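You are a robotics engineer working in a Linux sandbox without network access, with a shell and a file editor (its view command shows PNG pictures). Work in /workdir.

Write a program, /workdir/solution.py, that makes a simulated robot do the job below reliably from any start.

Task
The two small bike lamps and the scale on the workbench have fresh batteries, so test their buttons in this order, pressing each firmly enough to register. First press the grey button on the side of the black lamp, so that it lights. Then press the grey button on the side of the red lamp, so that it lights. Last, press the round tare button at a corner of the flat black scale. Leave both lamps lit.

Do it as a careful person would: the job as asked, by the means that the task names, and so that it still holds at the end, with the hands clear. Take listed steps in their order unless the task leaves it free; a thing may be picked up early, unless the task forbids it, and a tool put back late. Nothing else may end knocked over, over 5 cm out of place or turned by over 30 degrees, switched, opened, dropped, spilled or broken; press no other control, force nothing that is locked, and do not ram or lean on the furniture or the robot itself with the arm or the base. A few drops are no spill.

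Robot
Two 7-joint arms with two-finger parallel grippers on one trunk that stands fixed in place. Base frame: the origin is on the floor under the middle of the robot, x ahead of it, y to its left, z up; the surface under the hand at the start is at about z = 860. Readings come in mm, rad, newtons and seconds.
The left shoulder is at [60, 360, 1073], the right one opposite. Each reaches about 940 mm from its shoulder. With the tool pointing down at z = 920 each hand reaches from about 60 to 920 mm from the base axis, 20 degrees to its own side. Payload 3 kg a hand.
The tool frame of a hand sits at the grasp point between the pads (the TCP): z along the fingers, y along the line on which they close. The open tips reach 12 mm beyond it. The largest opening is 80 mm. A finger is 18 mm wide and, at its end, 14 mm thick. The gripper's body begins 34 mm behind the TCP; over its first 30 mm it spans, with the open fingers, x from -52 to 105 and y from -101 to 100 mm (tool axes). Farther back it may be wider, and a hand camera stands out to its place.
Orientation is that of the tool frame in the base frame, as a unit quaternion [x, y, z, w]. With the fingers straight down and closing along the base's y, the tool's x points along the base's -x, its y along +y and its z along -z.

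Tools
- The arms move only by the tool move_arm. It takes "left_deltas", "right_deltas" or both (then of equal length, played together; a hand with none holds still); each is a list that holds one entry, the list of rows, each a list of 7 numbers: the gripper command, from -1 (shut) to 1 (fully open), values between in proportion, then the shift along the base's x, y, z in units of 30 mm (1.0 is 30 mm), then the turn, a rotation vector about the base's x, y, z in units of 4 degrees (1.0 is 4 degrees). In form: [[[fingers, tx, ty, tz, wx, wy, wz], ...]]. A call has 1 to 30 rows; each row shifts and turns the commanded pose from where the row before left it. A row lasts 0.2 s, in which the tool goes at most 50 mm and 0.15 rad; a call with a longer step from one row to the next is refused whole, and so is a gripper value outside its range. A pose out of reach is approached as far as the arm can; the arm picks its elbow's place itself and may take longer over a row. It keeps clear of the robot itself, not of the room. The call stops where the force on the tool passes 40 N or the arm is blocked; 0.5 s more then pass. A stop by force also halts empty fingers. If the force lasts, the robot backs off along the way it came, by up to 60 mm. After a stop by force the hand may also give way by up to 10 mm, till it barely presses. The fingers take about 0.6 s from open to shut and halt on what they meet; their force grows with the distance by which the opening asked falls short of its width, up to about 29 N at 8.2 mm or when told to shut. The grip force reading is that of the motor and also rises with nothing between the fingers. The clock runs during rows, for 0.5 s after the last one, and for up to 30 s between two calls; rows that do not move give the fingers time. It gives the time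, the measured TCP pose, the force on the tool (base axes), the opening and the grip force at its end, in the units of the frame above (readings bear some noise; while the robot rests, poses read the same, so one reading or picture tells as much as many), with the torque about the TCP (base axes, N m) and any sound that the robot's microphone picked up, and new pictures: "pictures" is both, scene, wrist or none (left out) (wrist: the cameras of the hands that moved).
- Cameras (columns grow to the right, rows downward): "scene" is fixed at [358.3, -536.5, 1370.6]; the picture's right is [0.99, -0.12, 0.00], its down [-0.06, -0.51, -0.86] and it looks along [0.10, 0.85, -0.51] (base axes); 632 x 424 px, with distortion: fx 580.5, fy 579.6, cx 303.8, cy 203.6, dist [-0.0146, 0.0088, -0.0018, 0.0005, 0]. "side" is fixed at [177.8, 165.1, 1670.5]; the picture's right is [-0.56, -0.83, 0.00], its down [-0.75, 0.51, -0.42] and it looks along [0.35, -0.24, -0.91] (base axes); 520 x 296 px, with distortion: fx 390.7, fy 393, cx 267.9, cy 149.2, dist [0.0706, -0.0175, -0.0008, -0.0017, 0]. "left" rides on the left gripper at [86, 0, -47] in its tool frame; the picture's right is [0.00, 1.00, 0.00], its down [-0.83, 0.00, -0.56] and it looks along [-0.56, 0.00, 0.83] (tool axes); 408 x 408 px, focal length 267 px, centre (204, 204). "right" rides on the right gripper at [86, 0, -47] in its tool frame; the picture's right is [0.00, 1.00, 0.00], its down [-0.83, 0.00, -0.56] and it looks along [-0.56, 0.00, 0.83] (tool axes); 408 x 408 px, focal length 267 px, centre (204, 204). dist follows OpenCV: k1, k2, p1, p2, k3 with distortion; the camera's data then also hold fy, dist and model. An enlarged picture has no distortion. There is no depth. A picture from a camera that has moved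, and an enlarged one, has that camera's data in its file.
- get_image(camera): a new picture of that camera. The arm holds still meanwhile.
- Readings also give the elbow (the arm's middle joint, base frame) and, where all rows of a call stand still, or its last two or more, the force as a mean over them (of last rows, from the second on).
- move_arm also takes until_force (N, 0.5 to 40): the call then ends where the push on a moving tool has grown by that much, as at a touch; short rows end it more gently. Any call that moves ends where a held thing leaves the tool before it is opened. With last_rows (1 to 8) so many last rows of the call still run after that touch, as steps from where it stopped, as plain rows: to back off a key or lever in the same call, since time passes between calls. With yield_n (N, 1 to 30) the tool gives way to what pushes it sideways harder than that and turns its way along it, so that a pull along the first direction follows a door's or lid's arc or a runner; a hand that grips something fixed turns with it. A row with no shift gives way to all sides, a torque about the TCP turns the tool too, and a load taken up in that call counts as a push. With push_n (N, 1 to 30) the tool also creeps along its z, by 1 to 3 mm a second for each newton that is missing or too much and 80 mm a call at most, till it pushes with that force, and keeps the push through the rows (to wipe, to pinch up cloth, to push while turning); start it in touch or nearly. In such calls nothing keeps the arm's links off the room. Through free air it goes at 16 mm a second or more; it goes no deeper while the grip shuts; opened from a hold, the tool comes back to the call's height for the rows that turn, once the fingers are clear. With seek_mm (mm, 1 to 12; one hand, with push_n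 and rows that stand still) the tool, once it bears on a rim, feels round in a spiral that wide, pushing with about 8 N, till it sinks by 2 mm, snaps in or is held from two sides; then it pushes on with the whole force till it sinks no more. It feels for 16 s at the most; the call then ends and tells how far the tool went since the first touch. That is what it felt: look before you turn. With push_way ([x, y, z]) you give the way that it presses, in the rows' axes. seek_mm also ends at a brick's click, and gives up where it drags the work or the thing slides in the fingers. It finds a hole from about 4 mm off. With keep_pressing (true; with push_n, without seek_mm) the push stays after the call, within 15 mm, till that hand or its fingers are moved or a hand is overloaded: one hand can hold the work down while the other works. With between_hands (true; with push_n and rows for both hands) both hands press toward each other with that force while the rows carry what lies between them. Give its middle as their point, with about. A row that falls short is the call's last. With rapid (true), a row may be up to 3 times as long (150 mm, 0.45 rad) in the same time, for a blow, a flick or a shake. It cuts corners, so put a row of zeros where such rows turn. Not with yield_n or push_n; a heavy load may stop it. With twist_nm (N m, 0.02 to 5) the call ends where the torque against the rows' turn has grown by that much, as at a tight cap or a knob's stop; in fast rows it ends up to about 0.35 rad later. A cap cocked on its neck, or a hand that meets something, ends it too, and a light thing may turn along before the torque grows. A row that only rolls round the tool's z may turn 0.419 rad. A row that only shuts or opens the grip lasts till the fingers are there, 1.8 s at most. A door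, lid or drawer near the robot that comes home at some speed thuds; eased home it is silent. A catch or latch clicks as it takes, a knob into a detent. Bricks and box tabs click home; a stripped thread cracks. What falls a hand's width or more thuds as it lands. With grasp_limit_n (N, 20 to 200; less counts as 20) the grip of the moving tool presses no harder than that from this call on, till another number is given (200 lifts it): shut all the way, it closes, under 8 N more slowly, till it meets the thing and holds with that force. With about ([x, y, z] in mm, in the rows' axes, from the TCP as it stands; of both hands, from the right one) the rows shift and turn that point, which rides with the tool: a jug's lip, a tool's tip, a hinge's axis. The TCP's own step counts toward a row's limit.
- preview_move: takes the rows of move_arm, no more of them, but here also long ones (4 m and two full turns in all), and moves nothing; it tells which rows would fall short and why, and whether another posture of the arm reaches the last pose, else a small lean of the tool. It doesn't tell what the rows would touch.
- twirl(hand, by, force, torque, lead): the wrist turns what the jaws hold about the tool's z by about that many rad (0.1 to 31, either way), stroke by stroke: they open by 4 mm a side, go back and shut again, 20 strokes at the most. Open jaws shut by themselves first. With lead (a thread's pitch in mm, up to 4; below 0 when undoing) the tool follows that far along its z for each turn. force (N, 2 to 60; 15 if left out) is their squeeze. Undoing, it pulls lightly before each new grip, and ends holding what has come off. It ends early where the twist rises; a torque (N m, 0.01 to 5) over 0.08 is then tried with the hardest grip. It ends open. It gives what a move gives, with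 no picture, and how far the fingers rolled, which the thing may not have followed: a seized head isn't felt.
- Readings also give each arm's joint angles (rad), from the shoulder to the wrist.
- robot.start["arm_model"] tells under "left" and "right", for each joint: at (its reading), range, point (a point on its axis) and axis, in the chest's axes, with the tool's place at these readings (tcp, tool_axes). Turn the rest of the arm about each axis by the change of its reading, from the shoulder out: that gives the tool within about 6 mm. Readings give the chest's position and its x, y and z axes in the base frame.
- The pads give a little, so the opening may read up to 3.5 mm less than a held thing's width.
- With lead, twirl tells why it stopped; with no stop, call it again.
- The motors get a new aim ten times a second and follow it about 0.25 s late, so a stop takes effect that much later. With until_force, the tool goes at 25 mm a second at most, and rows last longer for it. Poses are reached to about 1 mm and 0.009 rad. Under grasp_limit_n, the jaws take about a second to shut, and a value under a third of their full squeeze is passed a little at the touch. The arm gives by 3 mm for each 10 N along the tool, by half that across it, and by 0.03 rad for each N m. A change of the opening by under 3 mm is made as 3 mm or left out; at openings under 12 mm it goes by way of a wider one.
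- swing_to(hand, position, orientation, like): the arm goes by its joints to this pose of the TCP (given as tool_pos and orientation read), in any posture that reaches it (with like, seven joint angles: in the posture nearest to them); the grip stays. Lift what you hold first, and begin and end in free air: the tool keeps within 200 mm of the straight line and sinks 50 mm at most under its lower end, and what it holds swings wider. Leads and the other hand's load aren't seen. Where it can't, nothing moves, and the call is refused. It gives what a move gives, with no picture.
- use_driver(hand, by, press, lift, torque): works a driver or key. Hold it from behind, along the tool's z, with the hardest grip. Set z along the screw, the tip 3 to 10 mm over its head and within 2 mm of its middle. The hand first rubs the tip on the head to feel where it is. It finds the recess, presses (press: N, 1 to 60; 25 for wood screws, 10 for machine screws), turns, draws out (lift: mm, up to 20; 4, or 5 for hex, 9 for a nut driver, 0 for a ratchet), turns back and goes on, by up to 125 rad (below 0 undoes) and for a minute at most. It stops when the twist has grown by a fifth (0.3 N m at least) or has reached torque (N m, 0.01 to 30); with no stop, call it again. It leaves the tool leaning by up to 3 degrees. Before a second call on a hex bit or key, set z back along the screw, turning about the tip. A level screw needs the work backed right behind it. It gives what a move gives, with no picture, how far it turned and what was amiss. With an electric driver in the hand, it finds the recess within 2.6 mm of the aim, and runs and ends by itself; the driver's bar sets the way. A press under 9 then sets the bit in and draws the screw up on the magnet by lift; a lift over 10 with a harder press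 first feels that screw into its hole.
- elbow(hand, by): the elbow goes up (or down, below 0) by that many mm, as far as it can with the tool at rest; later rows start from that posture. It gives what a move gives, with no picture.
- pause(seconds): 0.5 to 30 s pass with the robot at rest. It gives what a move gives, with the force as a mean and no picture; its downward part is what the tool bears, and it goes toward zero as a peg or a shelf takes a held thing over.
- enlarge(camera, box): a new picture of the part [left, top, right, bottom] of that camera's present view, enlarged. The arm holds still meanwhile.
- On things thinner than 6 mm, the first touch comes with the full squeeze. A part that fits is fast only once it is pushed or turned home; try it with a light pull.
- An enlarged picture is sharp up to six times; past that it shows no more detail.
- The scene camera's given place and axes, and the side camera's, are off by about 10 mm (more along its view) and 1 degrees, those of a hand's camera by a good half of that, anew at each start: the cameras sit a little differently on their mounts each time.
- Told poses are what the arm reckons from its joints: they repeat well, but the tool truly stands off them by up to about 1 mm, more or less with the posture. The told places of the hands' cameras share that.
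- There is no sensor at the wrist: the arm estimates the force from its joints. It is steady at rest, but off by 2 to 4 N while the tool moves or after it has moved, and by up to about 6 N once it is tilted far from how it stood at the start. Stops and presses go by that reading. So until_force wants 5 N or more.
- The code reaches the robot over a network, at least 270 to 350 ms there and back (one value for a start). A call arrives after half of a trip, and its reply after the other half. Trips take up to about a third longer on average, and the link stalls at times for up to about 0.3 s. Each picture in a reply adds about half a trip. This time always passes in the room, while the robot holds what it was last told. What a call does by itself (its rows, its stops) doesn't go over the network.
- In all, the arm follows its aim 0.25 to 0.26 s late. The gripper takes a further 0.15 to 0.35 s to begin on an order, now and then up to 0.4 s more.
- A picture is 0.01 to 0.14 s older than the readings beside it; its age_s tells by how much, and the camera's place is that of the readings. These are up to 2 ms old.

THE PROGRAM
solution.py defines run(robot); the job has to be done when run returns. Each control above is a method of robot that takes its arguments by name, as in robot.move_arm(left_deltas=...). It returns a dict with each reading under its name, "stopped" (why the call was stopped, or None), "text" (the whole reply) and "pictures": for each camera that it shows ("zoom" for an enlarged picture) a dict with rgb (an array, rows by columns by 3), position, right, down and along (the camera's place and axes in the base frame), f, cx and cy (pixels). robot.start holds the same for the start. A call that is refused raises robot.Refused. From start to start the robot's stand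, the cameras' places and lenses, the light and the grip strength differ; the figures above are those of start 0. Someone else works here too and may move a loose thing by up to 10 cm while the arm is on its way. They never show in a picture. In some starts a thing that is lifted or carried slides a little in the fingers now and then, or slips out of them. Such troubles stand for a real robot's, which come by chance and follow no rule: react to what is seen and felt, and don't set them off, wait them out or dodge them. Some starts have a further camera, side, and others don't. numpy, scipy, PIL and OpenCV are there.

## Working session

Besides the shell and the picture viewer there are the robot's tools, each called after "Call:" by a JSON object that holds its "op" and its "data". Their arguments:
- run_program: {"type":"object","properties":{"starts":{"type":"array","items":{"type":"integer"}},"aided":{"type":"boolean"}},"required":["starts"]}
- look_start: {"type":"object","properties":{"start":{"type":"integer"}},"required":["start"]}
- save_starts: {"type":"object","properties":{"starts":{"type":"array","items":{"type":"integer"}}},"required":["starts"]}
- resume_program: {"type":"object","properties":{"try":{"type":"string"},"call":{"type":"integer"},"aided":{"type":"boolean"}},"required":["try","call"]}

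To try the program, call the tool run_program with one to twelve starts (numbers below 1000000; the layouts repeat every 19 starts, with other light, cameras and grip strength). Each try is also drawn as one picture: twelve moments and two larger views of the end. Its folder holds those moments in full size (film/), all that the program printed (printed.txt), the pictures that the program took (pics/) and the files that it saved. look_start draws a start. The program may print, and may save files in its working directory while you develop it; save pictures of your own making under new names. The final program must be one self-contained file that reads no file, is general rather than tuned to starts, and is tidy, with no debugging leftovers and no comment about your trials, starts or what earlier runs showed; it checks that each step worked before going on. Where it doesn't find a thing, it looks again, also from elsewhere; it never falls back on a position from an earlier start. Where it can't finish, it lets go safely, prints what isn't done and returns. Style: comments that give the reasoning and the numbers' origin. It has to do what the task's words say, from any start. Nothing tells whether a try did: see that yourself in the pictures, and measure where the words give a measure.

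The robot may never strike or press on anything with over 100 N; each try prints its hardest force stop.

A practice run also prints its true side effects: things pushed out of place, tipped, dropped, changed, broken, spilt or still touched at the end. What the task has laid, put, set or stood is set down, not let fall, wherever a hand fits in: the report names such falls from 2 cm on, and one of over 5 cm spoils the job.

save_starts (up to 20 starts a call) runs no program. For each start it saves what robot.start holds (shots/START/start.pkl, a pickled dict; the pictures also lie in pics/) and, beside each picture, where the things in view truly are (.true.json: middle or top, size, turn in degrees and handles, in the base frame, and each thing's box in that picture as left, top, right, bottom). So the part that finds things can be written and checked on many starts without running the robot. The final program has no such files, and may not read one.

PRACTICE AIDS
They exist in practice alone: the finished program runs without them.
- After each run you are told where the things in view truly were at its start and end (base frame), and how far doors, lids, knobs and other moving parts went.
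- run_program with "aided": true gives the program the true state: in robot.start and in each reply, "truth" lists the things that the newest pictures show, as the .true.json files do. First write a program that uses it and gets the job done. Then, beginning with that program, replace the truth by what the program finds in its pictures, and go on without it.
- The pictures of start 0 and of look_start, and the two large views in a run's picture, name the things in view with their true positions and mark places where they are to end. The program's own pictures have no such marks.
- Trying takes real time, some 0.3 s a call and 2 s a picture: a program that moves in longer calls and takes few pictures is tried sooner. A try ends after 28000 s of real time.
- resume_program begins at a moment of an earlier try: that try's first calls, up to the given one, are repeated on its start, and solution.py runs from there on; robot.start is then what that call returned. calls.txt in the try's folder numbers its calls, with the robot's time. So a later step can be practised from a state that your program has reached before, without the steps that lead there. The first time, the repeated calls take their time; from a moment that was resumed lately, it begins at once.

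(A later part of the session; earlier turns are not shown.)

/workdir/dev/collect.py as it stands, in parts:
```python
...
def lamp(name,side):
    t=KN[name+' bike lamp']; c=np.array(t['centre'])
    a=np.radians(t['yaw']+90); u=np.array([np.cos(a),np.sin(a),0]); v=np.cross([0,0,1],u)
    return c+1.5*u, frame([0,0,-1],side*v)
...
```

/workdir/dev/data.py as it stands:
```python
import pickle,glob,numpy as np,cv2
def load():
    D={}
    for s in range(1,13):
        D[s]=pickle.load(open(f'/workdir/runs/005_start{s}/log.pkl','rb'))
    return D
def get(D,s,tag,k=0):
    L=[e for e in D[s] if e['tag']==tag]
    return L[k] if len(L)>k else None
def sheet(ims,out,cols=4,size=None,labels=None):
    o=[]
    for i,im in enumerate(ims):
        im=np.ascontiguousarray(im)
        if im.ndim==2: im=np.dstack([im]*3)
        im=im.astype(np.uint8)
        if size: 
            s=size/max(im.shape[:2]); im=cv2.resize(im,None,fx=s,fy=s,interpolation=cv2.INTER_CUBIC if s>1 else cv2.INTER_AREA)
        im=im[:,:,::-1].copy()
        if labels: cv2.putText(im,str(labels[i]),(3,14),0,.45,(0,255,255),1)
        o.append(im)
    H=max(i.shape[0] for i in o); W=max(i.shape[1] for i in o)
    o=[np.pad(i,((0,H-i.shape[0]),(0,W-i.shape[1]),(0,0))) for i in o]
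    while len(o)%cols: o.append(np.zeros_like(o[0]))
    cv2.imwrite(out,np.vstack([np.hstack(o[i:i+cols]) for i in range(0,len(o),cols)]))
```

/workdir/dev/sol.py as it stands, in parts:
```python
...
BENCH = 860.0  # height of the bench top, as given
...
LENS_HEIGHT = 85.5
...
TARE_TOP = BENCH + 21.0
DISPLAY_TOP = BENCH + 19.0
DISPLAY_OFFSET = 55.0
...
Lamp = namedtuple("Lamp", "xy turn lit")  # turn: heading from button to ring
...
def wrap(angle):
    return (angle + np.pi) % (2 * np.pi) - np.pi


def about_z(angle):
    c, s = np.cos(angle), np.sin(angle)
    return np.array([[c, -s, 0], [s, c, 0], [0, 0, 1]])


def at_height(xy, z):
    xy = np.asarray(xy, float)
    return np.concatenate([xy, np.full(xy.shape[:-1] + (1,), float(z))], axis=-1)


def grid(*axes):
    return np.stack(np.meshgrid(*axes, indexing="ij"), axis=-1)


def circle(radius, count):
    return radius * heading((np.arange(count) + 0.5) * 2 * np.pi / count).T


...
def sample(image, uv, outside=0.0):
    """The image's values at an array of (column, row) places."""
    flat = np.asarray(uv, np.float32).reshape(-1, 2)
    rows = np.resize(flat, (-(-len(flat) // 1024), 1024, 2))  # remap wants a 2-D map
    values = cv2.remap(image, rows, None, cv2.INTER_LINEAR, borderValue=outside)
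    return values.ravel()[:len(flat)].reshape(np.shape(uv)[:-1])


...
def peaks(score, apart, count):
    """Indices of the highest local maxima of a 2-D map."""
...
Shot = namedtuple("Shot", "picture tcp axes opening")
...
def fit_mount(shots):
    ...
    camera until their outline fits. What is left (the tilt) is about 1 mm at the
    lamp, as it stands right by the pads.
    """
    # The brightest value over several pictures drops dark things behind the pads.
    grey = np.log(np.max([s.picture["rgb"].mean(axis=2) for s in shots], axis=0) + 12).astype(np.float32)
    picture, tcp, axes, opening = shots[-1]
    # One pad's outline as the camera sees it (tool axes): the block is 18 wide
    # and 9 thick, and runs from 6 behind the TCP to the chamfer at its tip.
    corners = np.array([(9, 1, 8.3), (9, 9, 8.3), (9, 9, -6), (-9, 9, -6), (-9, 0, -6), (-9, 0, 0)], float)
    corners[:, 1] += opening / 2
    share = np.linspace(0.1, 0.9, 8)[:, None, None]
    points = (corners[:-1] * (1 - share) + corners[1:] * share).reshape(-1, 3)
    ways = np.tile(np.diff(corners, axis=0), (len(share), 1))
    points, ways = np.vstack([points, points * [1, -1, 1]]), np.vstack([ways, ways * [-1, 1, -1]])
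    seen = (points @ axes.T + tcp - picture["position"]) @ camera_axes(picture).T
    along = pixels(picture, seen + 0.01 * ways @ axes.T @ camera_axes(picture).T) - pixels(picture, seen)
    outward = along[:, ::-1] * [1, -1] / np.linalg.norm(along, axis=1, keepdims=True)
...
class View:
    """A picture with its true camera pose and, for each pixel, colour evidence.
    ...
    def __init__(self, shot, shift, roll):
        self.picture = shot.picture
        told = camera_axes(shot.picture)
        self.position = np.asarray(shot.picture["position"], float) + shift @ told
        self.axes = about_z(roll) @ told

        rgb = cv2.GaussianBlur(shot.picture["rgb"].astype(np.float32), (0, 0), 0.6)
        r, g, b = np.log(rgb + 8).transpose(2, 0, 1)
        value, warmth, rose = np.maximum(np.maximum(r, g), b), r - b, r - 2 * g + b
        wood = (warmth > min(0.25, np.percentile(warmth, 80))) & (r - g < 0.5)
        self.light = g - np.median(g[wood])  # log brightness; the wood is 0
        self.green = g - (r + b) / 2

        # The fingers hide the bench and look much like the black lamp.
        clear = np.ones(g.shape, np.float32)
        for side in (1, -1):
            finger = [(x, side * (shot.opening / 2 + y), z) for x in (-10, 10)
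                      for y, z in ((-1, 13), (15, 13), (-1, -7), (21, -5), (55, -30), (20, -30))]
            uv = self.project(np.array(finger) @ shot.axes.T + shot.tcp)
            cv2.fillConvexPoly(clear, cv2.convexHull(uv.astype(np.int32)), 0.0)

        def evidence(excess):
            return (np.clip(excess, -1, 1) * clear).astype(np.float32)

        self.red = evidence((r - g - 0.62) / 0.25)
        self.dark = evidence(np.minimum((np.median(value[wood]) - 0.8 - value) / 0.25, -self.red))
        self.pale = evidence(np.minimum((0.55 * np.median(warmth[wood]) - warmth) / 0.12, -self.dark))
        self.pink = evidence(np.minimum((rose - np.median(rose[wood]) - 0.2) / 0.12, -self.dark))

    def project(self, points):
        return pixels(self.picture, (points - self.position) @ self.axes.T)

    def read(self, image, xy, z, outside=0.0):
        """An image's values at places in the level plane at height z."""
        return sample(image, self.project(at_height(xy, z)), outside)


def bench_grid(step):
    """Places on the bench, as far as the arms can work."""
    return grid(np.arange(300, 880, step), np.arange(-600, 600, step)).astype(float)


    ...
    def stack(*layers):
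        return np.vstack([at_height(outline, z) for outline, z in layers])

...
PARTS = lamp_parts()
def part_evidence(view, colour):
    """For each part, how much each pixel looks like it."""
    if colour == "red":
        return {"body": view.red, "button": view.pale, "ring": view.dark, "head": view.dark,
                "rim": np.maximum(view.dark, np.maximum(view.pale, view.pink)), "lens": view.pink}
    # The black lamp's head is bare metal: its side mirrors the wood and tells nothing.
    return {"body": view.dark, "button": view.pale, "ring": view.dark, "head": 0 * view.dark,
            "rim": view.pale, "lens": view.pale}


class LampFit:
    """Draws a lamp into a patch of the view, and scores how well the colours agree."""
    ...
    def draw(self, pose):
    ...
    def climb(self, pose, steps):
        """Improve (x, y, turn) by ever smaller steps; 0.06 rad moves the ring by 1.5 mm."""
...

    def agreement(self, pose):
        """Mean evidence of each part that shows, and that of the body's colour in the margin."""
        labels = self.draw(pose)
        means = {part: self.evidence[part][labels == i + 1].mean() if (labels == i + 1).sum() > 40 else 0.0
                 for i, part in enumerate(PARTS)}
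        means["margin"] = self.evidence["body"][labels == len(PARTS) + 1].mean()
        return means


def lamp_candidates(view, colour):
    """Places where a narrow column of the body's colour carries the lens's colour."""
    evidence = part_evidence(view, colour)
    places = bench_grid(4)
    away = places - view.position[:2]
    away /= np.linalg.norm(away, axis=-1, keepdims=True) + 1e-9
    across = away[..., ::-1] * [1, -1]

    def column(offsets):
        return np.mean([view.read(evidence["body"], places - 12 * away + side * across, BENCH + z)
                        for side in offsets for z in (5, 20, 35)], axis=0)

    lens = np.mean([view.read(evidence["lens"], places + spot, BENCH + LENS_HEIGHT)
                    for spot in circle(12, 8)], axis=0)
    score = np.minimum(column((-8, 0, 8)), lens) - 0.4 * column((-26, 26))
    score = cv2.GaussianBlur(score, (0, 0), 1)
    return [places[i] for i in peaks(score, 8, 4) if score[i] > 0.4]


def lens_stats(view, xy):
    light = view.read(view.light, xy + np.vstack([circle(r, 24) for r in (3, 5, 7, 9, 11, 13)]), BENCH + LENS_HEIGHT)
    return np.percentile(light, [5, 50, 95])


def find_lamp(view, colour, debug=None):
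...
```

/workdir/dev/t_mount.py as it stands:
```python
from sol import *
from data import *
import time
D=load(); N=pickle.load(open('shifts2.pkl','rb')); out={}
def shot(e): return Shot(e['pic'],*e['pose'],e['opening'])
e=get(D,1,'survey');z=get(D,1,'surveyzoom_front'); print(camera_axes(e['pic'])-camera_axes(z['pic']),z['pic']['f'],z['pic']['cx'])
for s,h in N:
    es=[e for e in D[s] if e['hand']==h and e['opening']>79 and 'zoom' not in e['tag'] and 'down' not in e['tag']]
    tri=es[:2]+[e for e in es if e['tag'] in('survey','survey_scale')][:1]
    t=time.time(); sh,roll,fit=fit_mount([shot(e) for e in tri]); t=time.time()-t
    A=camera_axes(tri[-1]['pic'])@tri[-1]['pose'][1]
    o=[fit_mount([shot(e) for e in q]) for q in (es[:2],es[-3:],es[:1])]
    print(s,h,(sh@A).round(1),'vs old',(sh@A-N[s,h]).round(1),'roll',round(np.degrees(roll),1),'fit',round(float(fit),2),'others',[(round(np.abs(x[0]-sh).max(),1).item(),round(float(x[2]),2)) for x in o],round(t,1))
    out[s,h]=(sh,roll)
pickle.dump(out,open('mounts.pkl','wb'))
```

```bash
cd /workdir/dev && cat > t_lamp.py <<'EOF'
from sol import *
from data import *
import time,sys
from multiprocessing import Pool
D=load(); M=pickle.load(open('mounts.pkl','rb'))
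def shot(e): return Shot(e['pic'],*e['pose'],e['opening'])
def true_pose(e,name):
    t=e['truth'][name+' bike lamp']; a=np.radians(t['yaw']+90)
    return np.array([t['centre'][0]-9.5*np.cos(a),t['centre'][1]-9.5*np.sin(a),a]),t['tilt']
def one(s):
    out=[]
    for k,e in enumerate(D[s]):
        if 'zoom' in e['tag']: continue
        v=View(shot(e),*M[s,e['hand']])
        for col,n in (('black','front'),('red','rear')):
            dbg=[]; t=time.time(); find_lamp(v,col,dbg); t=time.time()-t
            tp,tilt=true_pose(e,n)
            out.append(dict(s=s,k=k,tag=e['tag'],hand=e['hand'],col=col,tp=tp,tilt=tilt,c=dbg,t=t,R=e['pose'][1],uv=v.project(at_height(tp[:2],930))))
    return out
if __name__=='__main__':
    cv2.setNumThreads(1)
    with Pool(2) as p: R=sum(p.map(one,list(D)),[])
    pickle.dump(R,open('lampres.pkl','wb'))
EOF
time OMP_NUM_THREADS=1 OPENBLAS_NUM_THREADS=1 python3 t_lamp.py; cat > t_lamp2.py <<'EOF'
import pickle,numpy as np
from sol import wrap
np.set_printoptions(precision=2,suppress=True,linewidth=200)
R=pickle.load(open('lampres.pkl','rb')); print('time',np.mean([r['t'] for r in R]),max(r['t'] for r in R))
K=['body','button','ring','head','rim','lens','margin']
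for col in ('black','red'):
    print(col,K)
    F=[]
    for tag in dict.fromkeys(r['tag'] for r in R):
        rs=[r for r in R if r['tag']==tag and r['col']==col and r['tilt']<5]; E=[];A=[]
        for r in rs:
            got=False
            for pose,sc,ag,ls in r['c']:
                if np.linalg.norm(pose[:2]-r['tp'][:2])<20:
                    if not got: d=np.r_[pose[:2]-r['tp'][:2],0]@r['R']; E.append([d[0],d[1],np.degrees(wrap(pose[2]-r['tp'][2]))]); A.append([ag[k] for k in K]+[sc/4000])
                    got=True
                else: F.append((min(ag['body'],ag['lens']),r['s'],tag,pose[:2].round(),np.array([ag[k] for k in K]+[sc/4000])))
        if E:
            E=np.array(E);A=np.array(A); lo=A.min(0); lo[6]=A[:,6].max()
            print(f'{tag:14s} {len(E)}/{len(rs)} mean',E.mean(0).round(1),'max',np.abs(E).max(0).round(1),'worst',lo)
    F.sort(key=lambda f:-f[0]); print('false',len(F))
    for f in F[:8]: print('  ',f[1:])
EOF
python3 t_lamp2.py
```

```text
time 0.1853458961797139 0.8300747871398926
black ['body', 'button', 'ring', 'head', 'rim', 'lens', 'margin']
start          12/24 mean [-1.3 -0.2  0.7] max [4.5 4.3 5.2] worst [ 0.81  0.04  0.19  0.   -0.19  0.04 -0.39  0.83]
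survey         12/12 mean [-1.5 -0.   0.7] max [5.8 3.  3.7] worst [ 0.7   0.22  0.    0.    0.13  0.64 -0.92  0.76]
hover_front    12/12 mean [-0.4  0.3  1.2] max [1.7 2.4 4.8] worst [ 0.67  0.    0.51  0.    0.86  0.6  -0.36  0.75]
low_front      12/12 mean [-1.1  0.2  0. ] max [2.7 2.1 2.4] worst [ 0.82 -0.56  0.8   0.    0.67  0.56 -0.51  1.04]
down_front     3/12 mean [-1.9 -0.7 -5.9] max [2.7 1.7 9.4] worst [ 0.87  0.    0.45  0.    0.1  -0.02 -0.44  0.65]
lowlit_front   12/12 mean [-1.   0.5  0.2] max [2.5 2.  1.8] worst [ 0.78 -0.59  0.79  0.    0.73  0.79 -0.53  1.1 ]
hoverlit_front 12/12 mean [-0.5  0.4  1.4] max [1.8 2.  4.8] worst [ 0.39  0.    0.44  0.    0.9   0.84 -0.42  0.86]
hover_rear     12/12 mean [-2.1 -0.5 -7.7] max [ 5.3  4.7 10.5] worst [ 0.73  0.    0.25  0.    0.97  0.92 -0.62  1.06]
low_rear       12/12 mean [-1.8  0.5  3.4] max [ 6.7  3.5 22.1] worst [ 0.74 -0.85  0.71  0.    0.27  0.14 -0.42  0.9 ]
lowlit_rear    10/12 mean [-2.4  0.9  6.4] max [ 6.   4.3 21.6] worst [ 0.5  -0.87  0.72  0.    0.38  0.27 -0.44  0.81]
hoverlit_rear  12/12 mean [-1.9 -0.4 -6.1] max [ 5.5  4.3 10.3] worst [ 0.71  0.    0.28  0.    0.97  0.94 -0.63  1.04]
survey_scale   12/12 mean [-1.2 -0.9  8.2] max [  4.5   4.2 158. ] worst [ 0.58 -0.03 -0.4   0.   -0.28  0.73 -0.85  0.88]
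hover_tare     1/12 mean [ 0.3  1.  -2.5] max [0.3 1.  2.5] worst [ 0.85  0.13  0.86  0.    0.14  0.06 -0.4   0.88]
surveylit      12/12 mean [-1.8 -0.5 -2.2] max [5.1 4.  7. ] worst [ 0.47  0.34  0.    0.    0.29  0.94 -0.95  0.86]
false 95
   (11, 'start', array([618., 222.]), array([0.87, 0.  , 0.96, 0.  , 0.34, 0.92, 0.13, 0.73]))
   (7, 'start', array([639., 167.]), array([0.8 , 0.  , 0.95, 0.  , 0.75, 1.  , 0.14, 0.86]))
   (8, 'start', array([842., 454.]), array([ 0.54,  0.74,  0.  ,  0.  ,  0.09,  0.77, -0.42,  0.66]))
   (8, 'start', array([840., 453.]), array([ 0.54,  0.7 ,  0.  ,  0.  ,  0.11,  0.72, -0.44,  0.67]))
   (7, 'low_front', array([673.,  43.]), array([ 0.52,  0.  ,  0.65,  0.  ,  0.31,  0.52, -0.38,  0.68]))
   (7, 'lowlit_front', array([672.,  42.]), array([ 0.52,  0.  ,  0.58,  0.  ,  0.37,  0.51, -0.41,  0.69]))
   (11, 'low_front', array([676.,  84.]), array([ 0.47,  0.  ,  0.68,  0.  ,  0.23,  0.54, -0.37,  0.67]))
   (10, 'low_front', array([679.,  42.]), array([ 0.45,  0.  ,  0.62,  0.  ,  0.26,  0.56, -0.34,  0.67]))
red ['body', 'button', 'ring', 'head', 'rim', 'lens', 'margin']
start          10/24 mean [-1.8  0.4  5.3] max [5.5 2.3 9.4] worst [ 0.47 -0.07  0.    0.34  0.39  0.62 -0.79  0.82]
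park           8/24 mean [-2.3  0.4 -1. ] max [9.5 4.2 6.1] worst [ 0.6  -0.13 -0.09  0.22  0.17  0.07 -0.56  0.83]
survey         12/12 mean [-2.3 -1.  -4.4] max [7.  4.5 7.1] worst [ 0.55 -0.02 -0.94  0.25  0.33  0.81 -0.74  0.86]
hover_front    3/12 mean [-4.6  2.4  1.8] max [6.  3.2 4.2] worst [ 0.86 -0.77  0.1   0.76  0.21  0.99 -0.94  1.14]
low_front      3/12 mean [-5.7  2.5  3.6] max [7.2 3.3 4.3] worst [ 0.9  -0.9  -0.32  0.82  0.21  0.11 -0.72  1.  ]
lowlit_front   3/12 mean [-5.4  2.6  3.8] max [7.2 3.3 4.7] worst [ 0.85 -0.92 -0.32  0.81  0.22  0.18 -0.73  0.96]
hoverlit_front 3/12 mean [-4.9  2.3  1.1] max [6.  3.2 1.4] worst [ 0.85 -0.77  0.08  0.79  0.11  0.99 -0.97  1.13]
hover_rear     12/12 mean [-1.2 -0.3  1.1] max [2.5 1.6 2.8] worst [ 0.58  0.    0.42  0.32  0.35  1.   -0.98  0.82]
low_rear       12/12 mean [-1.6 -0.3  0.2] max [2.9 1.6 1.9] worst [ 0.82 -0.85  0.73  0.67  0.35  1.   -0.97  1.09]
lowlit_rear    10/11 mean [-1.   0.3  1.8] max [2.2 1.5 3.1] worst [ 0.81 -0.98  0.51 -0.65  0.47 -0.07 -0.85  0.48]
hoverlit_rear  9/11 mean [-0.7  0.2  4.1] max [2.2 1.7 5.7] worst [ 0.54  0.    0.19 -0.85  0.42  0.12 -0.89  0.42]
survey_scale   4/11 mean [-3.3 -3.  -2.1] max [6.4 5.  3.8] worst [ 0.71  0.05 -0.26 -0.85  0.04 -0.07 -0.53  0.52]
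surveylit      11/11 mean [-2.1 -1.  -5.1] max [6.2 4.8 8.4] worst [ 0.63  0.03 -1.   -0.98  0.51 -0.3  -0.9   0.36]
false 0
real	0m48.351s
user	1m34.932s
sys	0m0.329s
```

```bash
cd /workdir/dev && cat > t.py <<'EOF'
from t_lamp import *
R=pickle.load(open('lampres.pkl','rb'))
def show(r,pose):
    e=D[r['s']][r['k']]; v=View(shot(e),*M[r['s'],e['hand']]); f=LampFit(v,r['col'],pose[:2])
    uv=f.origin+grid(np.arange(200),np.arange(200))[...,::-1]/f.zoom
    im=np.dstack([sample(np.ascontiguousarray(e['pic']['rgb'][...,i]),uv) for i in range(3)]); im=cv2.resize(im,(272,272),interpolation=cv2.INTER_CUBIC)
    L=cv2.resize(f.draw(pose),(272,272),interpolation=cv2.INTER_NEAREST); L[L==7]=0
    ed=(L!=np.roll(L,1,0))|(L!=np.roll(L,1,1)); im[ed]=im[ed]*.5+np.array([0,127,0])
    return im
T=[];F=[]
for r in R:
    for pose,sc,ag,ls in r['c']:
        (T if np.linalg.norm(pose[:2]-r['tp'][:2])<20 else F).append((min(ag['body'],ag['lens']),r,pose,ag))
own=lambda r:r['tag'].endswith('front' if r['col']=='black' else 'rear') and 'down' not in r['tag'] or r['tag'] in('survey','surveylit')
T=[t for t in T if own(t[1]) and t[1]['tilt']<5]
T.sort(key=lambda t:t[0]);F.sort(key=lambda t:-t[0])
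sel=[t for t in T if t[1]['col']=='black'][:6]+[t for t in T if t[1]['col']=='red'][:6]+F[:6]
sheet([show(t[1],t[2]) for t in sel],'../view/a.png',6,None,[f"{t[1]['s']} {t[1]['tag']} {t[3]['body']:.2f} {t[3]['lens']:.2f}" for t in sel])
EOF
python3 t.py
```

```text
(no output)
```

View /workdir/view/a.png

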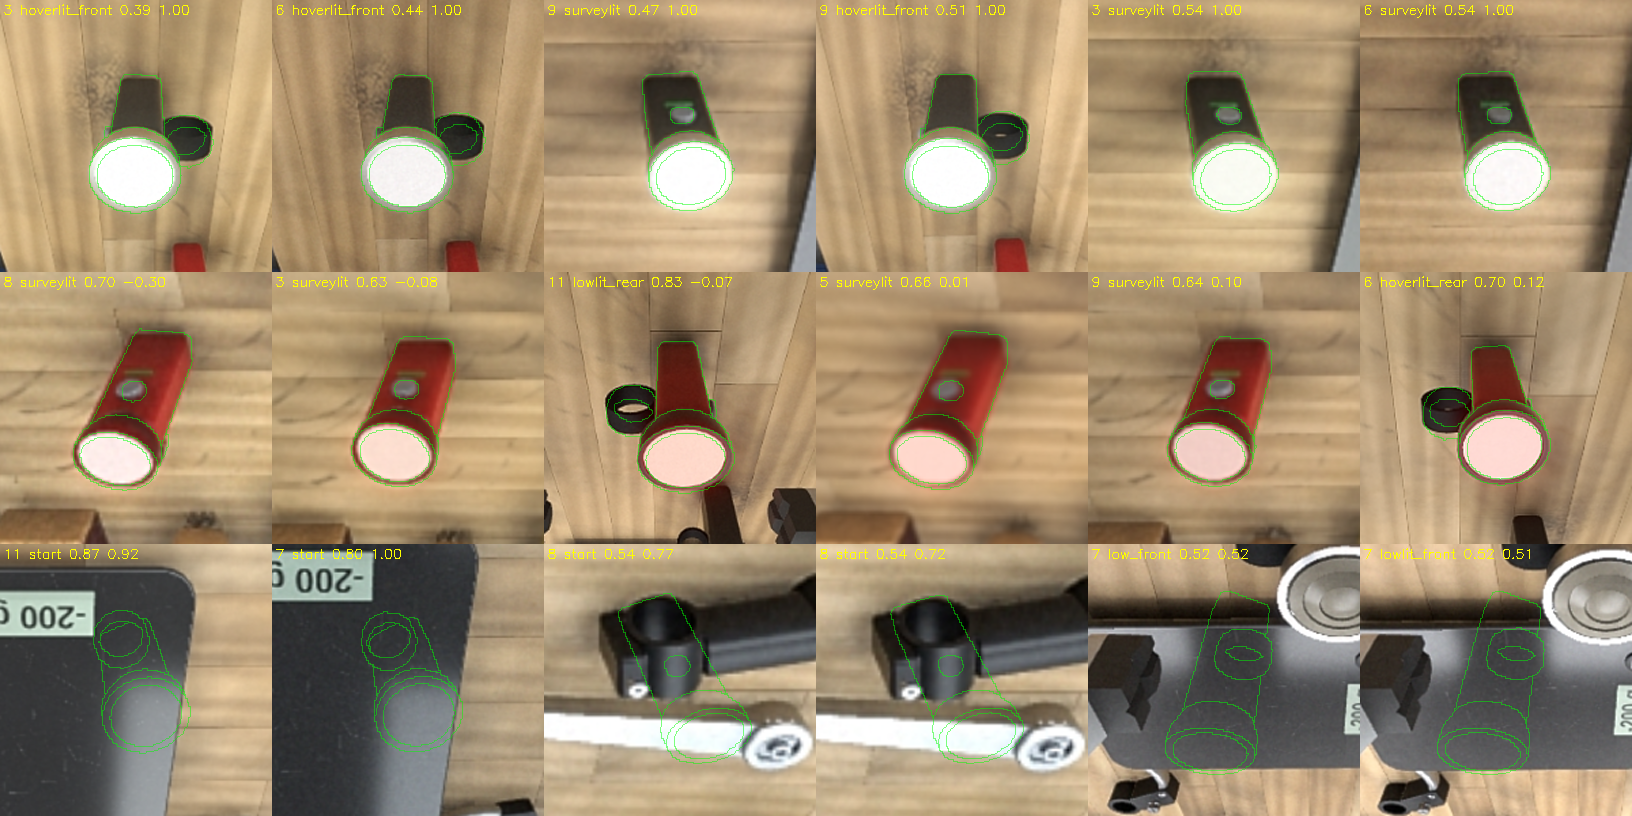

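```bash
cd /workdir/dev && python3 - <<'EOF'
s=open('sol.py').read()
s=s.replace("[(9, 1, 8.3), (9, 9, 8.3), (9, 9, -6), (-9, 9, -6), (-9, 0, -6), (-9, 0, 0)]","[(9, 1, 9), (9, 9, 9), (9, 9, -5.3), (-9, 9, -5.3), (-9, 0, -5.3), (-9, 0, 0)]")
s=s.replace("- 0.8 - value) / 0.25","- 0.72 - value) / 0.25")
s=s.replace("""        self.pink = evidence(np.minimum((rose - np.median(rose[wood]) - 0.2) / 0.12, -self.dark))
""","""        self.pink = evidence(np.minimum((rose - np.median(rose[wood]) - 0.2) / 0.12, -self.dark))
        self.bright = evidence((value - np.median(value[wood]) - 0.3) / 0.1)
""")
s=s.replace("""        r, g, b = np.log(rgb + 8).transpose(2, 0, 1)
""","""        r, g, b = self.channels = [np.log(rgb[..., i] + 8) for i in range(3)]
""")
s=s.replace("""        return {"body": view.red, "button": view.pale, "ring": view.dark, "head": view.dark,
                "rim": np.maximum(view.dark, np.maximum(view.pale, view.pink)), "lens": view.pink}
""","""        # When it is lit, its lens turns pink to white and its black head glows dark red.
        lens = np.max([view.pink, view.pale, view.bright], axis=0)
        return {"body": view.red, "button": view.pale, "ring": view.dark,
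                "head": np.maximum(view.dark, view.red), "rim": np.maximum(view.dark, lens), "lens": lens}
""")
s=s.replace("""        means["margin"] = self.evidence["body"][labels == len(PARTS) + 1].mean()
""","""        solid = cv2.GaussianBlur(((labels > 0) & (labels <= len(PARTS))).astype(np.float32), (0, 0), 2)
        rows, columns = np.nonzero(abs(solid - 0.5) < 0.1)
        normal = np.stack(np.gradient(solid)[::-1], axis=-1)[rows, columns]
        normal *= 3.5 / self.zoom / (np.linalg.norm(normal, axis=1, keepdims=True) + 1e-9)
        uv = self.origin + np.stack([columns, rows], axis=1) / self.zoom
        step = [abs(sample(c, uv + normal, np.nan) - sample(c, uv - normal, np.nan)) for c in self.view.channels]
        means["margin"] = np.mean(np.nan_to_num(np.max(step, axis=0)) > 0.25)
""")
open('sol.py','w').write(s)
s=open('t_lamp2.py').read()
s=s.replace("; lo[6]=A[:,6].max()","").replace("min(ag['body'],ag['lens']),","ag['margin'],")
s+='''
for col,n in (('black','front'),('red','rear')):
  for tag in ('survey','low_'+n,'lowlit_'+n,'surveylit'):
    L=[[c[3] for c in r['c'] if np.linalg.norm(c[0][:2]-r['tp'][:2])<20][:1] for r in R if r['col']==col and r['tag']==tag]
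    L=np.array([l[0] if l else [np.nan]*3 for l in L])
    print(col,tag,'med',L[:,1],'\\n        spread',L[:,2]-L[:,0])
'''
open('t_lamp2.py','w').write(s)
EOF
export OMP_NUM_THREADS=1 OPENBLAS_NUM_THREADS=1; python3 t_mount.py >/dev/null; python3 t_lamp.py; python3 t_lamp2.py
```

```text
time 0.20386321156743972 1.941622257232666
black ['body', 'button', 'ring', 'head', 'rim', 'lens', 'margin']
start          12/24 mean [-0.9 -0.5  0.5] max [3.8 3.8 5.2] worst [ 0.84 -0.25  0.28  0.   -0.21  0.04  0.62  0.81]
survey         12/12 mean [ -1.1  -0.1 -14.2] max [  5.2   2.7 179.8] worst [0.74 0.   0.   0.   0.11 0.64 0.76 0.75]
hover_front    12/12 mean [-0.   0.3  1.4] max [1.9 2.2 6. ] worst [0.74 0.   0.47 0.   0.83 0.6  0.74 0.75]
low_front      12/12 mean [-0.5  0.2  0.3] max [2.2 2.2 2.4] worst [ 0.85 -0.7   0.82  0.    0.6   0.55  0.78  1.02]
down_front     3/12 mean [-0.5 -0.5 -3.8] max [1.2 1.3 5.5] worst [ 0.89  0.    0.51  0.    0.21 -0.04  0.7   0.66]
lowlit_front   12/12 mean [-0.5  0.3  0.1] max [2.2 2.  2.4] worst [ 0.82 -0.83  0.73  0.    0.66  0.79  0.76  1.1 ]
hoverlit_front 12/12 mean [-0.1  0.4  1.7] max [1.8 2.3 6.1] worst [0.64 0.   0.47 0.   0.86 0.84 0.81 0.93]
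hover_rear     12/12 mean [-1.  -0.6 -8.4] max [ 4.2  5.  11.3] worst [0.76 0.   0.29 0.   0.97 0.92 0.78 1.09]
low_rear       12/12 mean [-0.3 -0.1 -1.4] max [ 5.9  3.5 13.6] worst [ 0.75 -0.8   0.78  0.    0.3   0.11  0.72  0.9 ]
lowlit_rear    9/12 mean [-0.  -0.5 -1.6] max [ 3.5  4.5 11.8] worst [ 0.48 -0.77  0.75  0.    0.37  0.27  0.76  0.83]
hoverlit_rear  12/12 mean [-1.  -0.6 -7.5] max [4.1 4.2 9.4] worst [0.74 0.   0.31 0.   0.96 0.94 0.76 1.06]
survey_scale   12/12 mean [-0.7 -0.5 36.4] max [  4.2   3.5 160.7] worst [ 0.68 -0.31 -0.21  0.   -0.29  0.72  0.75  0.9 ]
surveylit      12/12 mean [-1.4 -0.4 -1.5] max [5.  3.7 5.2] worst [0.58 0.07 0.   0.   0.28 0.94 0.7  0.89]
false 89
   (8, 'start', array([842., 452.]), array([0.49, 0.  , 0.69, 0.  , 0.09, 0.74, 0.47, 0.71]))
   (8, 'start', array([842., 452.]), array([0.49, 0.  , 0.69, 0.  , 0.11, 0.73, 0.47, 0.72]))
   (5, 'start', array([846., 437.]), array([0.28, 0.  , 0.59, 0.  , 0.11, 0.77, 0.46, 0.59]))
   (8, 'hover_front', array([635.,  52.]), array([-0.44,  0.49,  0.7 ,  0.  ,  0.86,  1.  ,  0.42,  0.26]))
   (1, 'hover_front', array([633.,   5.]), array([-0.45,  0.35,  0.71,  0.  ,  0.89,  1.  ,  0.4 ,  0.28]))
   (4, 'survey_scale', array([453., 340.]), array([ 0.07,  0.97,  0.  ,  0.  , -0.05,  0.08,  0.37,  0.11]))
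   (9, 'park', array([385., 583.]), array([-0.09,  1.  ,  0.  ,  0.  ,  0.59,  0.53,  0.36,  0.43]))
   (7, 'park', array([807., 483.]), array([0.45, 0.  , 0.87, 0.  , 0.18, 0.85, 0.35, 0.8 ]))
red ['body', 'button', 'ring', 'head', 'rim', 'lens', 'margin']
start          10/24 mean [-0.8  0.2  5.2] max [3.6 2.  7.9] worst [ 0.46 -0.23 -0.68  0.45  0.3   0.67  0.92  0.81]
park           8/24 mean [-0.9 -0.7  0.1] max [4.8 4.8 3.8] worst [ 0.57 -0.18 -0.09  0.31  0.19  0.08  0.62  0.85]
survey         12/12 mean [-1.6 -0.5 -4.8] max [8.2 3.3 6.6] worst [ 0.52 -0.14 -0.84  0.46  0.35  0.92  0.99  0.86]
hover_front    3/12 mean [-1.8  1.9  2.8] max [3.7 2.8 4.2] worst [ 0.83 -0.81  0.15  0.73  0.43  1.    0.91  1.15]
low_front      3/12 mean [-3.4  2.2  4.4] max [4.3 2.8 4.6] worst [ 0.89 -0.9  -0.28  0.83  0.22  0.13  0.79  0.98]
lowlit_front   3/12 mean [-3.2  2.2  4.2] max [4.2 2.9 4.7] worst [ 0.84 -0.96 -0.29  0.84  0.23  0.2   0.8   0.95]
hoverlit_front 3/12 mean [-1.9  1.9  3.3] max [4.  2.9 4.2] worst [ 0.83 -0.84  0.11  0.75  0.46  0.99  0.9   1.14]
hover_rear     12/12 mean [-0.7 -0.4  1.9] max [2.5 2.  4.8] worst [0.55 0.   0.44 0.43 0.25 0.99 0.87 0.79]
low_rear       12/12 mean [-1.  -0.4  0.4] max [2.3 1.7 2. ] worst [ 0.8  -0.72  0.76  0.72  0.27  0.99  0.91  1.08]
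lowlit_rear    11/11 mean [-0.6  0.2  1.7] max [2.2 1.5 2.4] worst [ 0.79 -0.96  0.53  0.19  0.45  0.67  0.88  1.01]
hoverlit_rear  11/11 mean [-0.5  0.1  3.9] max [2.2 1.7 7. ] worst [ 0.53  0.    0.17 -0.37  0.34  0.14  0.76  0.5 ]
survey_scale   5/11 mean [-1.9 -1.5 -1.5] max [5.2 3.6 3.3] worst [ 0.66  0.04 -0.22  0.14  0.06  0.02  0.59  0.81]
surveylit      11/11 mean [-1.3 -0.5 -4.6] max [5.3 4.2 7.6] worst [ 0.62  0.06 -1.    0.56  0.48  0.23  0.75  0.74]
false 7
   (8, 'low_rear', array([658., -50.]), array([-0.23, -1.  ,  0.55,  0.64,  0.94,  0.42,  0.45,  0.26]))
   (9, 'low_rear', array([606.,  -3.]), array([-0.22, -1.  ,  0.6 ,  0.59,  0.93,  0.52,  0.45,  0.28]))
   (12, 'low_rear', array([ 658., -101.]), array([-0.24, -1.  ,  0.69,  0.68,  0.86,  0.46,  0.43,  0.28]))
   (9, 'start', array([ 768., -403.]), array([ 0.  ,  0.  ,  0.  ,  0.  ,  0.02, -0.76,  0.35, -0.02]))
   (3, 'start', array([ 749., -446.]), array([-0.14, -1.  ,  0.  , -0.55,  0.07,  0.37,  0.34, -0.17]))
   (10, 'start', array([ 804., -540.]), array([-0.2 , -1.  ,  0.  , -0.66,  0.01,  0.32,  0.28, -0.32]))
   (8, 'start', array([ 813., -558.]), array([0.1 , 0.  , 0.  , 0.  , 0.  , 0.  , 0.12, 0.08]))
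black survey med [0.14 0.15 0.15 0.13 0.17 0.13 0.13 0.18 0.14 0.14 0.15 0.14] 
        spread [0.32 0.28 0.28 0.28 0.26 0.31 0.29 0.3  0.27 0.27 0.28 0.27]
black low_front med [ 0.07 -0.02  0.07  0.03  0.03  0.08 -0.01  0.05  0.09  0.02  0.03  0.08] 
        spread [0.58 0.54 0.21 0.67 0.47 0.21 0.59 0.51 0.23 0.48 0.52 0.66]
black lowlit_front med [ 0.62 -0.    0.48  0.57  0.57  0.59 -0.01  0.54  0.43  0.    0.58  0.6 ] 
        spread [0.01 0.54 0.   0.02 0.01 0.02 0.64 0.01 0.01 0.47 0.01 0.01]
black surveylit med [0.51 0.16 0.43 0.45 0.46 0.53 0.11 0.38 0.52 0.12 0.51 0.49] 
        spread [0.01 0.29 0.01 0.01 0.   0.02 0.27 0.01 0.01 0.26 0.   0.01]
red survey med [-1.26 -1.21 -1.18 -1.31 -1.21 -1.16 -1.29 -1.24 -1.14 -1.18 -1.31 -1.27] 
        spread [0.92 1.18 1.25 1.02 1.15 1.3  0.99 1.21 1.17 0.92 1.21 0.85]
red low_rear med [-0.78 -0.85 -0.81 -0.82 -0.86 -0.76 -0.88 -0.8  -0.79 -0.8  -0.82 -0.79] 
        spread [1.7  1.65 1.58 1.73 1.65 1.76 1.7  1.7  1.53 1.58 1.62 1.64]
red lowlit_rear med [ 0.44  0.36  0.42  0.4   0.39  0.43 -0.86  0.42  0.39  0.4   0.4    nan] 
        spread [0.02 0.01 0.01 0.02 0.01 0.01 1.64 0.03 0.01 0.02 0.02  nan]
red surveylit med [ 0.33  0.32  0.31  0.3   0.3   0.32 -1.28  0.31  0.32  0.31  0.32   nan] 
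        spread [0.02 0.01 0.01 0.02 0.01 0.02 0.86 0.02 0.01 0.01 0.01  nan]
```

```bash
cd /workdir/dev && python3 - <<'EOF'
s=open('sol.py').read()
s=s.replace("""        self.pale = evidence(np.minimum((0.55 * np.median(warmth[wood]) - warmth) / 0.12, -self.dark))
""","""        self.neutral = evidence((0.55 * np.median(warmth[wood]) - warmth) / 0.12)
        self.pale = np.minimum(self.neutral, -self.dark)
        self.grey = evidence(np.minimum(self.neutral, (b - np.median(b[wood]) + 0.45) / 0.2))
""")
s=s.replace('''    """For each part, how much each pixel looks like it."""
''','''    """For each part, how much each pixel looks like it."""
    # The button is small but shows the turn when the ring is hidden: it weighs double.
    button = np.maximum(2 * view.grey, -0.5)
''').replace('"button": view.pale','"button": button')
i=s.index("    def agreement(self, pose):"); j=s.index("def lamp_candidates")
s=s[:i]+'''    def agreement(self, pose, part):
        """Mean evidence of a part; 0 if it is hidden."""
        values = self.evidence[part][self.draw(pose) == list(PARTS).index(part) + 1]
        return values.mean() if len(values) else 0.0

    def outline(self, pose):
        """Share of the drawn outline that lies on a change of colour.

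        It is 0.7 and more for a lamp, and under 0.5 for glare and shadows.
        """
        labels = self.draw(pose)
        solid = cv2.GaussianBlur(((labels > 0) & (labels <= len(PARTS))).astype(np.float32), (0, 0), 2)
        rows, columns = np.nonzero(abs(solid - 0.5) < 0.1)
        normal = np.stack(np.gradient(solid)[::-1], axis=-1)[rows, columns]
        normal *= 3.5 / self.zoom / (np.linalg.norm(normal, axis=1, keepdims=True) + 1e-9)
        uv = self.origin + np.stack([columns, rows], axis=1) / self.zoom
        change = [abs(sample(c, uv + normal, np.nan) - sample(c, uv - normal, np.nan))
                  for c in self.view.channels]
        return np.mean(np.nan_to_num(np.max(change, axis=0)) > 0.25) if len(rows) else 0.0


'''+s[j:]
i=s.index("def lens_stats")
s=s[:i]+'''def is_lit(view, xy):
    """A lit lens is one even glow (it varies by under 3 %); a dark one shows its rings (over 20 %)."""
    spots = xy + np.vstack([circle(r, 24) for r in range(3, 14, 2)])
    low, middle, high = np.percentile(view.read(view.light, spots, BENCH + LENS_HEIGHT), [5, 50, 95])
    return high - low < 0.1 and middle > 0


def find_lamp(view, colour):
    """The lamp of that colour, if it stands wholly in view."""
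    found = []
    for xy in lamp_candidates(view, colour):
        fit = LampFit(view, colour, xy)
        tried = [fit.climb(np.array([*xy, turn]), (3,)) for turn in np.arange(12) * np.pi / 6]
        tried.sort(key=lambda t: -t[0])
        score, pose = max((fit.climb(pose, (1.5, 0.7, 0.3)) for _, pose in tried[:4]), key=lambda t: t[0])
        if (fit.outline(pose) > 0.58 and fit.agreement(pose, "body") > 0.3
                and fit.agreement(pose, "lens") > 0.1 and view.shows(at_height(pose[:2] + circle(16, 8), BENCH + LENS_HEIGHT))):
            found.append((score, Lamp(pose[:2], wrap(pose[2]), is_lit(view, pose[:2]))))
    return max(found, key=lambda t: t[0])[1] if found else None


def follow_lamp(view, colour, lamp):
    """The lamp between the open fingers, where only its body and ring show."""
    fit = LampFit(view, colour, lamp.xy)
    _, pose = fit.climb(np.array([*lamp.xy, lamp.turn]), (1.5, 0.7, 0.3))
    if min(fit.agreement(pose, "body"), fit.agreement(pose, "ring")) < 0.25:
        return None
    return Lamp(pose[:2], wrap(pose[2]), lamp.lit)


# ---------------------------------------------------------------- the scale

def find_tare(view, debug=None):
    """The tare button: a small bright mark on a plain plate, with the display beside it."""
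    places = bench_grid(1.5)
    light = view.read(view.light, places, TARE_TOP)
    plate = view.read(np.maximum(view.dark, view.neutral), places, TARE_TOP)
    mark = cv2.GaussianBlur(light, (0, 0), 1.5) - cv2.GaussianBlur(light, (0, 0), 4)  # the T is 9 mm tall
    mark[cv2.blur(plate, (21, 21)) < 0.5] = 0

    # In the display's own axes: its blank upper and lower margins, and the plate
    # 4 mm outside each of its sides.
    length, width = np.linspace(-27, 27, 12), np.linspace(-9, 9, 12)
    face = grid(length, np.linspace(-10, 10, 6)).reshape(-1, 2)
    sides = np.stack([grid(length, [-16]), grid(length, [16])]).reshape(2, -1, 2)
    sides = np.concatenate([sides, np.stack([grid([-34], width), grid([34], width)]).reshape(2, -1, 2)])
    turns = np.array([about_z(angle)[:2, :2].T for angle in np.arange(120) * np.pi / 60])

    found = []
    for i in peaks(mark, 10, 30):
        if mark[i] < 0.04:
            break
        on_face = places[i] + (face + [DISPLAY_OFFSET, 0]) @ turns
        on_sides = places[i] + (sides + [DISPLAY_OFFSET, 0]) @ turns[:, None]

        def contrast(image, share):
            inside = np.percentile(view.read(image, on_face, DISPLAY_TOP, np.nan), share, axis=1)
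            around = view.read(image, on_sides, DISPLAY_TOP, np.nan).mean(axis=2)
            return np.nan_to_num(inside - around.max(axis=1))

        lighter, greener = contrast(view.light, 50), contrast(view.green, 50)
        k = lighter.argmax()
        pl = view.read(np.maximum(view.dark, view.neutral), on_sides[k], DISPLAY_TOP).mean()
        if debug is not None:
            debug.append((places[i], mark[i], lighter[k], greener[k], pl, k * 3))
    return found
'''
s=s.replace('''    def read(self, image, xy''','''    def shows(self, points):
        """Whether all the points are in the picture and not behind a finger."""
        return sample(self.clear, self.project(points)).min() > 0.5

    def read(self, image, xy''').replace("clear = np.ones(g.shape, np.float32)","clear = self.clear = np.ones(g.shape, np.float32)")
open('sol.py','w').write(s)
EOF
cat > t_lamp3.py <<'EOF'
from t_lamp import *
np.set_printoptions(precision=2,suppress=True,linewidth=200)
def one(s):
    out=[]
    for k,e in enumerate(D[s]):
        if 'zoom' in e['tag']: continue
        v=View(shot(e),*M[s,e['hand']])
        for col,n in (('black','front'),('red','rear')):
            tp,tilt=true_pose(e,n)
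            if e['tag']=='down_'+n: L=follow_lamp(v,col,Lamp(tp[:2]+np.random.uniform(-2,2,2),tp[2]+.05,False))
            else: L=find_lamp(v,col)
            err=None if L is None else np.r_[(np.r_[L.xy-tp[:2],0]@e['pose'][1])[:2],np.degrees(wrap(L.turn-tp[2]))]
            out.append(dict(s=s,tag=e['tag'],col=col,err=err,tilt=tilt,lit=None if L is None else L.lit))
        dbg=[]; t=time.time(); find_tare(v,dbg)
        out.append(dict(s=s,tag=e['tag'],col='tare',c=dbg,t=time.time()-t,tp=np.array(e['truth']['kitchen scale tare button']['centre'][:2])))
    return out
if __name__=='__main__':
    cv2.setNumThreads(1)
    with Pool(2) as p: R=sum(p.map(one,list(D)),[])
    tags=dict.fromkeys(r['tag'] for r in R)
    for col in ('black','red'):
        for tag in tags:
            rs=[r for r in R if r['col']==col and r['tag']==tag]; E=np.array([r['err'] for r in rs if r['err'] is not None])
            if len(E): print(col,f'{tag:14s} {len(E)}/{len(rs)} mean',E.mean(0).round(1),'max',np.abs(E).max(0).round(1),''.join('-' if r['lit'] is None else 'L' if r['lit'] else 'o' for r in rs))
    F=[]
    for tag in tags:
        rs=[r for r in R if r['col']=='tare' and r['tag']==tag]; A=[]
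        for r in rs:
            for c in r['c']:
                if np.linalg.norm(c[0]-r['tp'])<12: 
                    if c[2]>0: A.append([*(c[0]-r['tp']),*c[1:5]])
                else: F.append((c[2],r['s'],tag,c[0],np.array(c[1:])))
        if A: A=np.array(A); print('tare',f'{tag:14s}',len(A),'/',len(rs),'mean',A[:,:2].mean(0),'max',np.abs(A[:,:2]).max(0),'min',A[:,2:].min(0),round(np.mean([r['t'] for r in rs]),2))
    F.sort(key=lambda f:-f[0])
    for f in F[:6]: print(f[1:])
    for f in [f for f in F if f[4][2]>0.01 and f[4][3]>0.6][:8]: print('g',f[1:])
EOF
export OMP_NUM_THREADS=1 OPENBLAS_NUM_THREADS=1; python3 t_lamp3.py
```

```text
black start          5/24 mean [ 0.1 -0.7  0.2] max [1.7 3.8 5.2] ---o--o---o--o-------o--
black survey         12/12 mean [-1.2 -0.1  0.4] max [5.2 2.7 3.4] oooooooooooo
black hover_front    12/12 mean [-0.   0.3  1.6] max [1.9 2.2 6. ] oooooooooooo
black low_front      12/12 mean [-0.5  0.2  0.2] max [2.2 2.2 2.4] oooooooooooo
black down_front     11/12 mean [ 0.3 -0.1 -2.1] max [3.9 2.4 7.4] oooooooo-ooo
black lowlit_front   12/12 mean [-0.5  0.3  0.1] max [2.2 2.  2.4] LoLLLLoLLoLL
black hoverlit_front 12/12 mean [-0.2  0.4  1.8] max [1.8 2.  6.1] LoLLLLoLLoLL
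black hover_rear     12/12 mean [ -1.   -0.6 -14. ] max [ 4.1  4.7 75.4] LoLLLLoLLoLL
black low_rear       4/12 mean [-1.1  0.1 -3.2] max [ 3.1  0.5 13.5] -o--L-o--o--
black lowlit_rear    3/12 mean [-1.   0.6  1.3] max [2.3 1.5 3.9] -o--L-o-----
black hoverlit_rear  12/12 mean [ -1.   -0.7 -19.4] max [ 4.2  4.9 76.3] LoLLLLoLLoLL
black survey_scale   12/12 mean [-0.7 -0.6 -5.4] max [4.2 3.5 8.3] LoLLLLoLLoLL
black surveylit      12/12 mean [-1.5 -0.5 -2.4] max [5.1 3.7 5.1] LoLLLLoLLoLL
red start          9/24 mean [-1.1  0.2  5.2] max [3.6 2.  7.9] -o-o-o-o-----o-o---o-o-o
red park           1/24 mean [-4.5 -4.8  2.5] max [4.5 4.8 2.5] -----------------------o
red survey         11/12 mean [-1.5 -0.4 -5.1] max [8.2 3.5 7.6] oooooo-ooooo
red hover_front    3/12 mean [-1.7  1.9  1.7] max [3.4 2.8 2.8] --o--o--o---
red hoverlit_front 3/12 mean [-1.8  1.9  2.8] max [3.7 2.9 3.6] --o--o--o---
red hover_rear     12/12 mean [-0.6 -0.4  2.2] max [2.5 2.  4.8] oooooooooooo
red low_rear       12/12 mean [-0.9 -0.4  0.6] max [2.3 1.7 2. ] oooooooooooo
red down_rear      9/12 mean [-0.8 -0.4 -1.1] max [3.2 1.9 3.3] ooooooo--oo-
red lowlit_rear    11/12 mean [-0.6  0.2  2.2] max [2.1 1.5 4.2] LLLLLLoLLLL-
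red hoverlit_rear  11/12 mean [-0.5  0.2  4.3] max [2.2 1.7 7. ] LLLLLLoLLLL-
red surveylit      11/12 mean [-1.3 -0.5 -5.1] max [5.  4.2 7.6] LLLLLLoLLLL-
tare start          12 / 24 mean [3.5  0.33] max [6.  2.5] min [0.27 0.42 0.04 1.  ] 0.08
tare park           2 / 24 mean [ 3.5  -0.75] max [6.5 1.5] min [0.18 0.77 0.01 1.  ] 0.09
tare survey         12 / 12 mean [ 2.5  -0.04] max [6.  2.5] min [ 0.22  0.05  0.   -0.26] 0.09
tare hover_front    9 / 12 mean [2.   0.78] max [4.5 2.5] min [ 0.2   0.25 -0.    1.  ] 0.08
tare low_front      9 / 12 mean [2.   1.61] max [4.5 4. ] min [0.25 0.44 0.01 1.  ] 0.08
tare lowlit_front   9 / 12 mean [1.67 1.11] max [4.5 2.5] min [0.2  0.3  0.02 1.  ] 0.08
tare hoverlit_front 9 / 12 mean [2.   0.78] max [4.5 2.5] min [ 0.19  0.23 -0.    1.  ] 0.09
tare hover_rear     2 / 12 mean [1.5 4.5] max [3.  8.5] min [0.1  0.18 0.02 0.99] 0.09
tare hoverlit_rear  2 / 12 mean [1.5 2.5] max [3. 7.] min [0.1  0.22 0.01 0.98] 0.09
tare survey_scale   12 / 12 mean [ 3.88 -0.04] max [8.  2.5] min [0.56 0.39 0.03 1.  ] 0.09
tare hover_tare     12 / 12 mean [3.62 0.58] max [5.  1.5] min [0.57 0.46 0.06 1.  ] 0.08
tare low_tare       12 / 12 mean [3.62 0.71] max [4.5 1.5] min [ 0.47  0.02 -0.01 -0.33] 0.06
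tare hoverlit_tare  12 / 12 mean [3.62 0.46] max [5.  1.5] min [0.58 0.5  0.06 1.  ] 0.08
tare surveylit      12 / 12 mean [4.38 0.08] max [8. 3.] min [0.21 0.37 0.02 1.  ] 0.09
(9, 'down_front', array([585. ,  31.5]), array([  0.18,   0.89,   0.01,   0.7 , 297.  ]))
(3, 'down_front', array([585. ,  34.5]), array([  0.21,   0.88,  -0.01,   0.67, 297.  ]))
(3, 'hover_front', array([ 385.5, -117. ]), array([  0.13,   0.85,   0.  ,   0.  , 261.  ]))
(3, 'hoverlit_front', array([ 384. , -118.5]), array([  0.13,   0.82,  -0.  ,   0.  , 261.  ]))
(9, 'hover_front', array([ 384., -117.]), array([  0.13,   0.69,   0.  ,   0.  , 264.  ]))
(1, 'down_front', array([675. ,  34.5]), array([  0.25,   0.64,  -0.01,   0.89, 234.  ]))
g (9, 'down_front', array([585. ,  31.5]), array([  0.18,   0.89,   0.01,   0.7 , 297.  ]))
g (3, 'hoverlit_tare', array([553.5, 276. ]), array([  0.05,   0.53,   0.05,   1.  , 264.  ]))
g (8, 'hover_tare', array([598.5, 228. ]), array([  0.05,   0.53,   0.01,   1.  , 267.  ]))
g (6, 'hoverlit_tare', array([553.5, 274.5]), array([  0.05,   0.53,   0.03,   1.  , 264.  ]))
g (12, 'hoverlit_tare', array([598.5, 177. ]), array([  0.05,   0.52,   0.04,   1.  , 267.  ]))
g (5, 'hoverlit_tare', array([603. , 226.5]), array([  0.05,   0.51,   0.03,   1.  , 264.  ]))
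g (11, 'hoverlit_tare', array([607.5, 226.5]), array([  0.05,   0.5 ,   0.02,   1.  , 258.  ]))
g (5, 'hover_tare', array([603. , 226.5]), array([  0.05,   0.5 ,   0.03,   1.  , 264.  ]))
```

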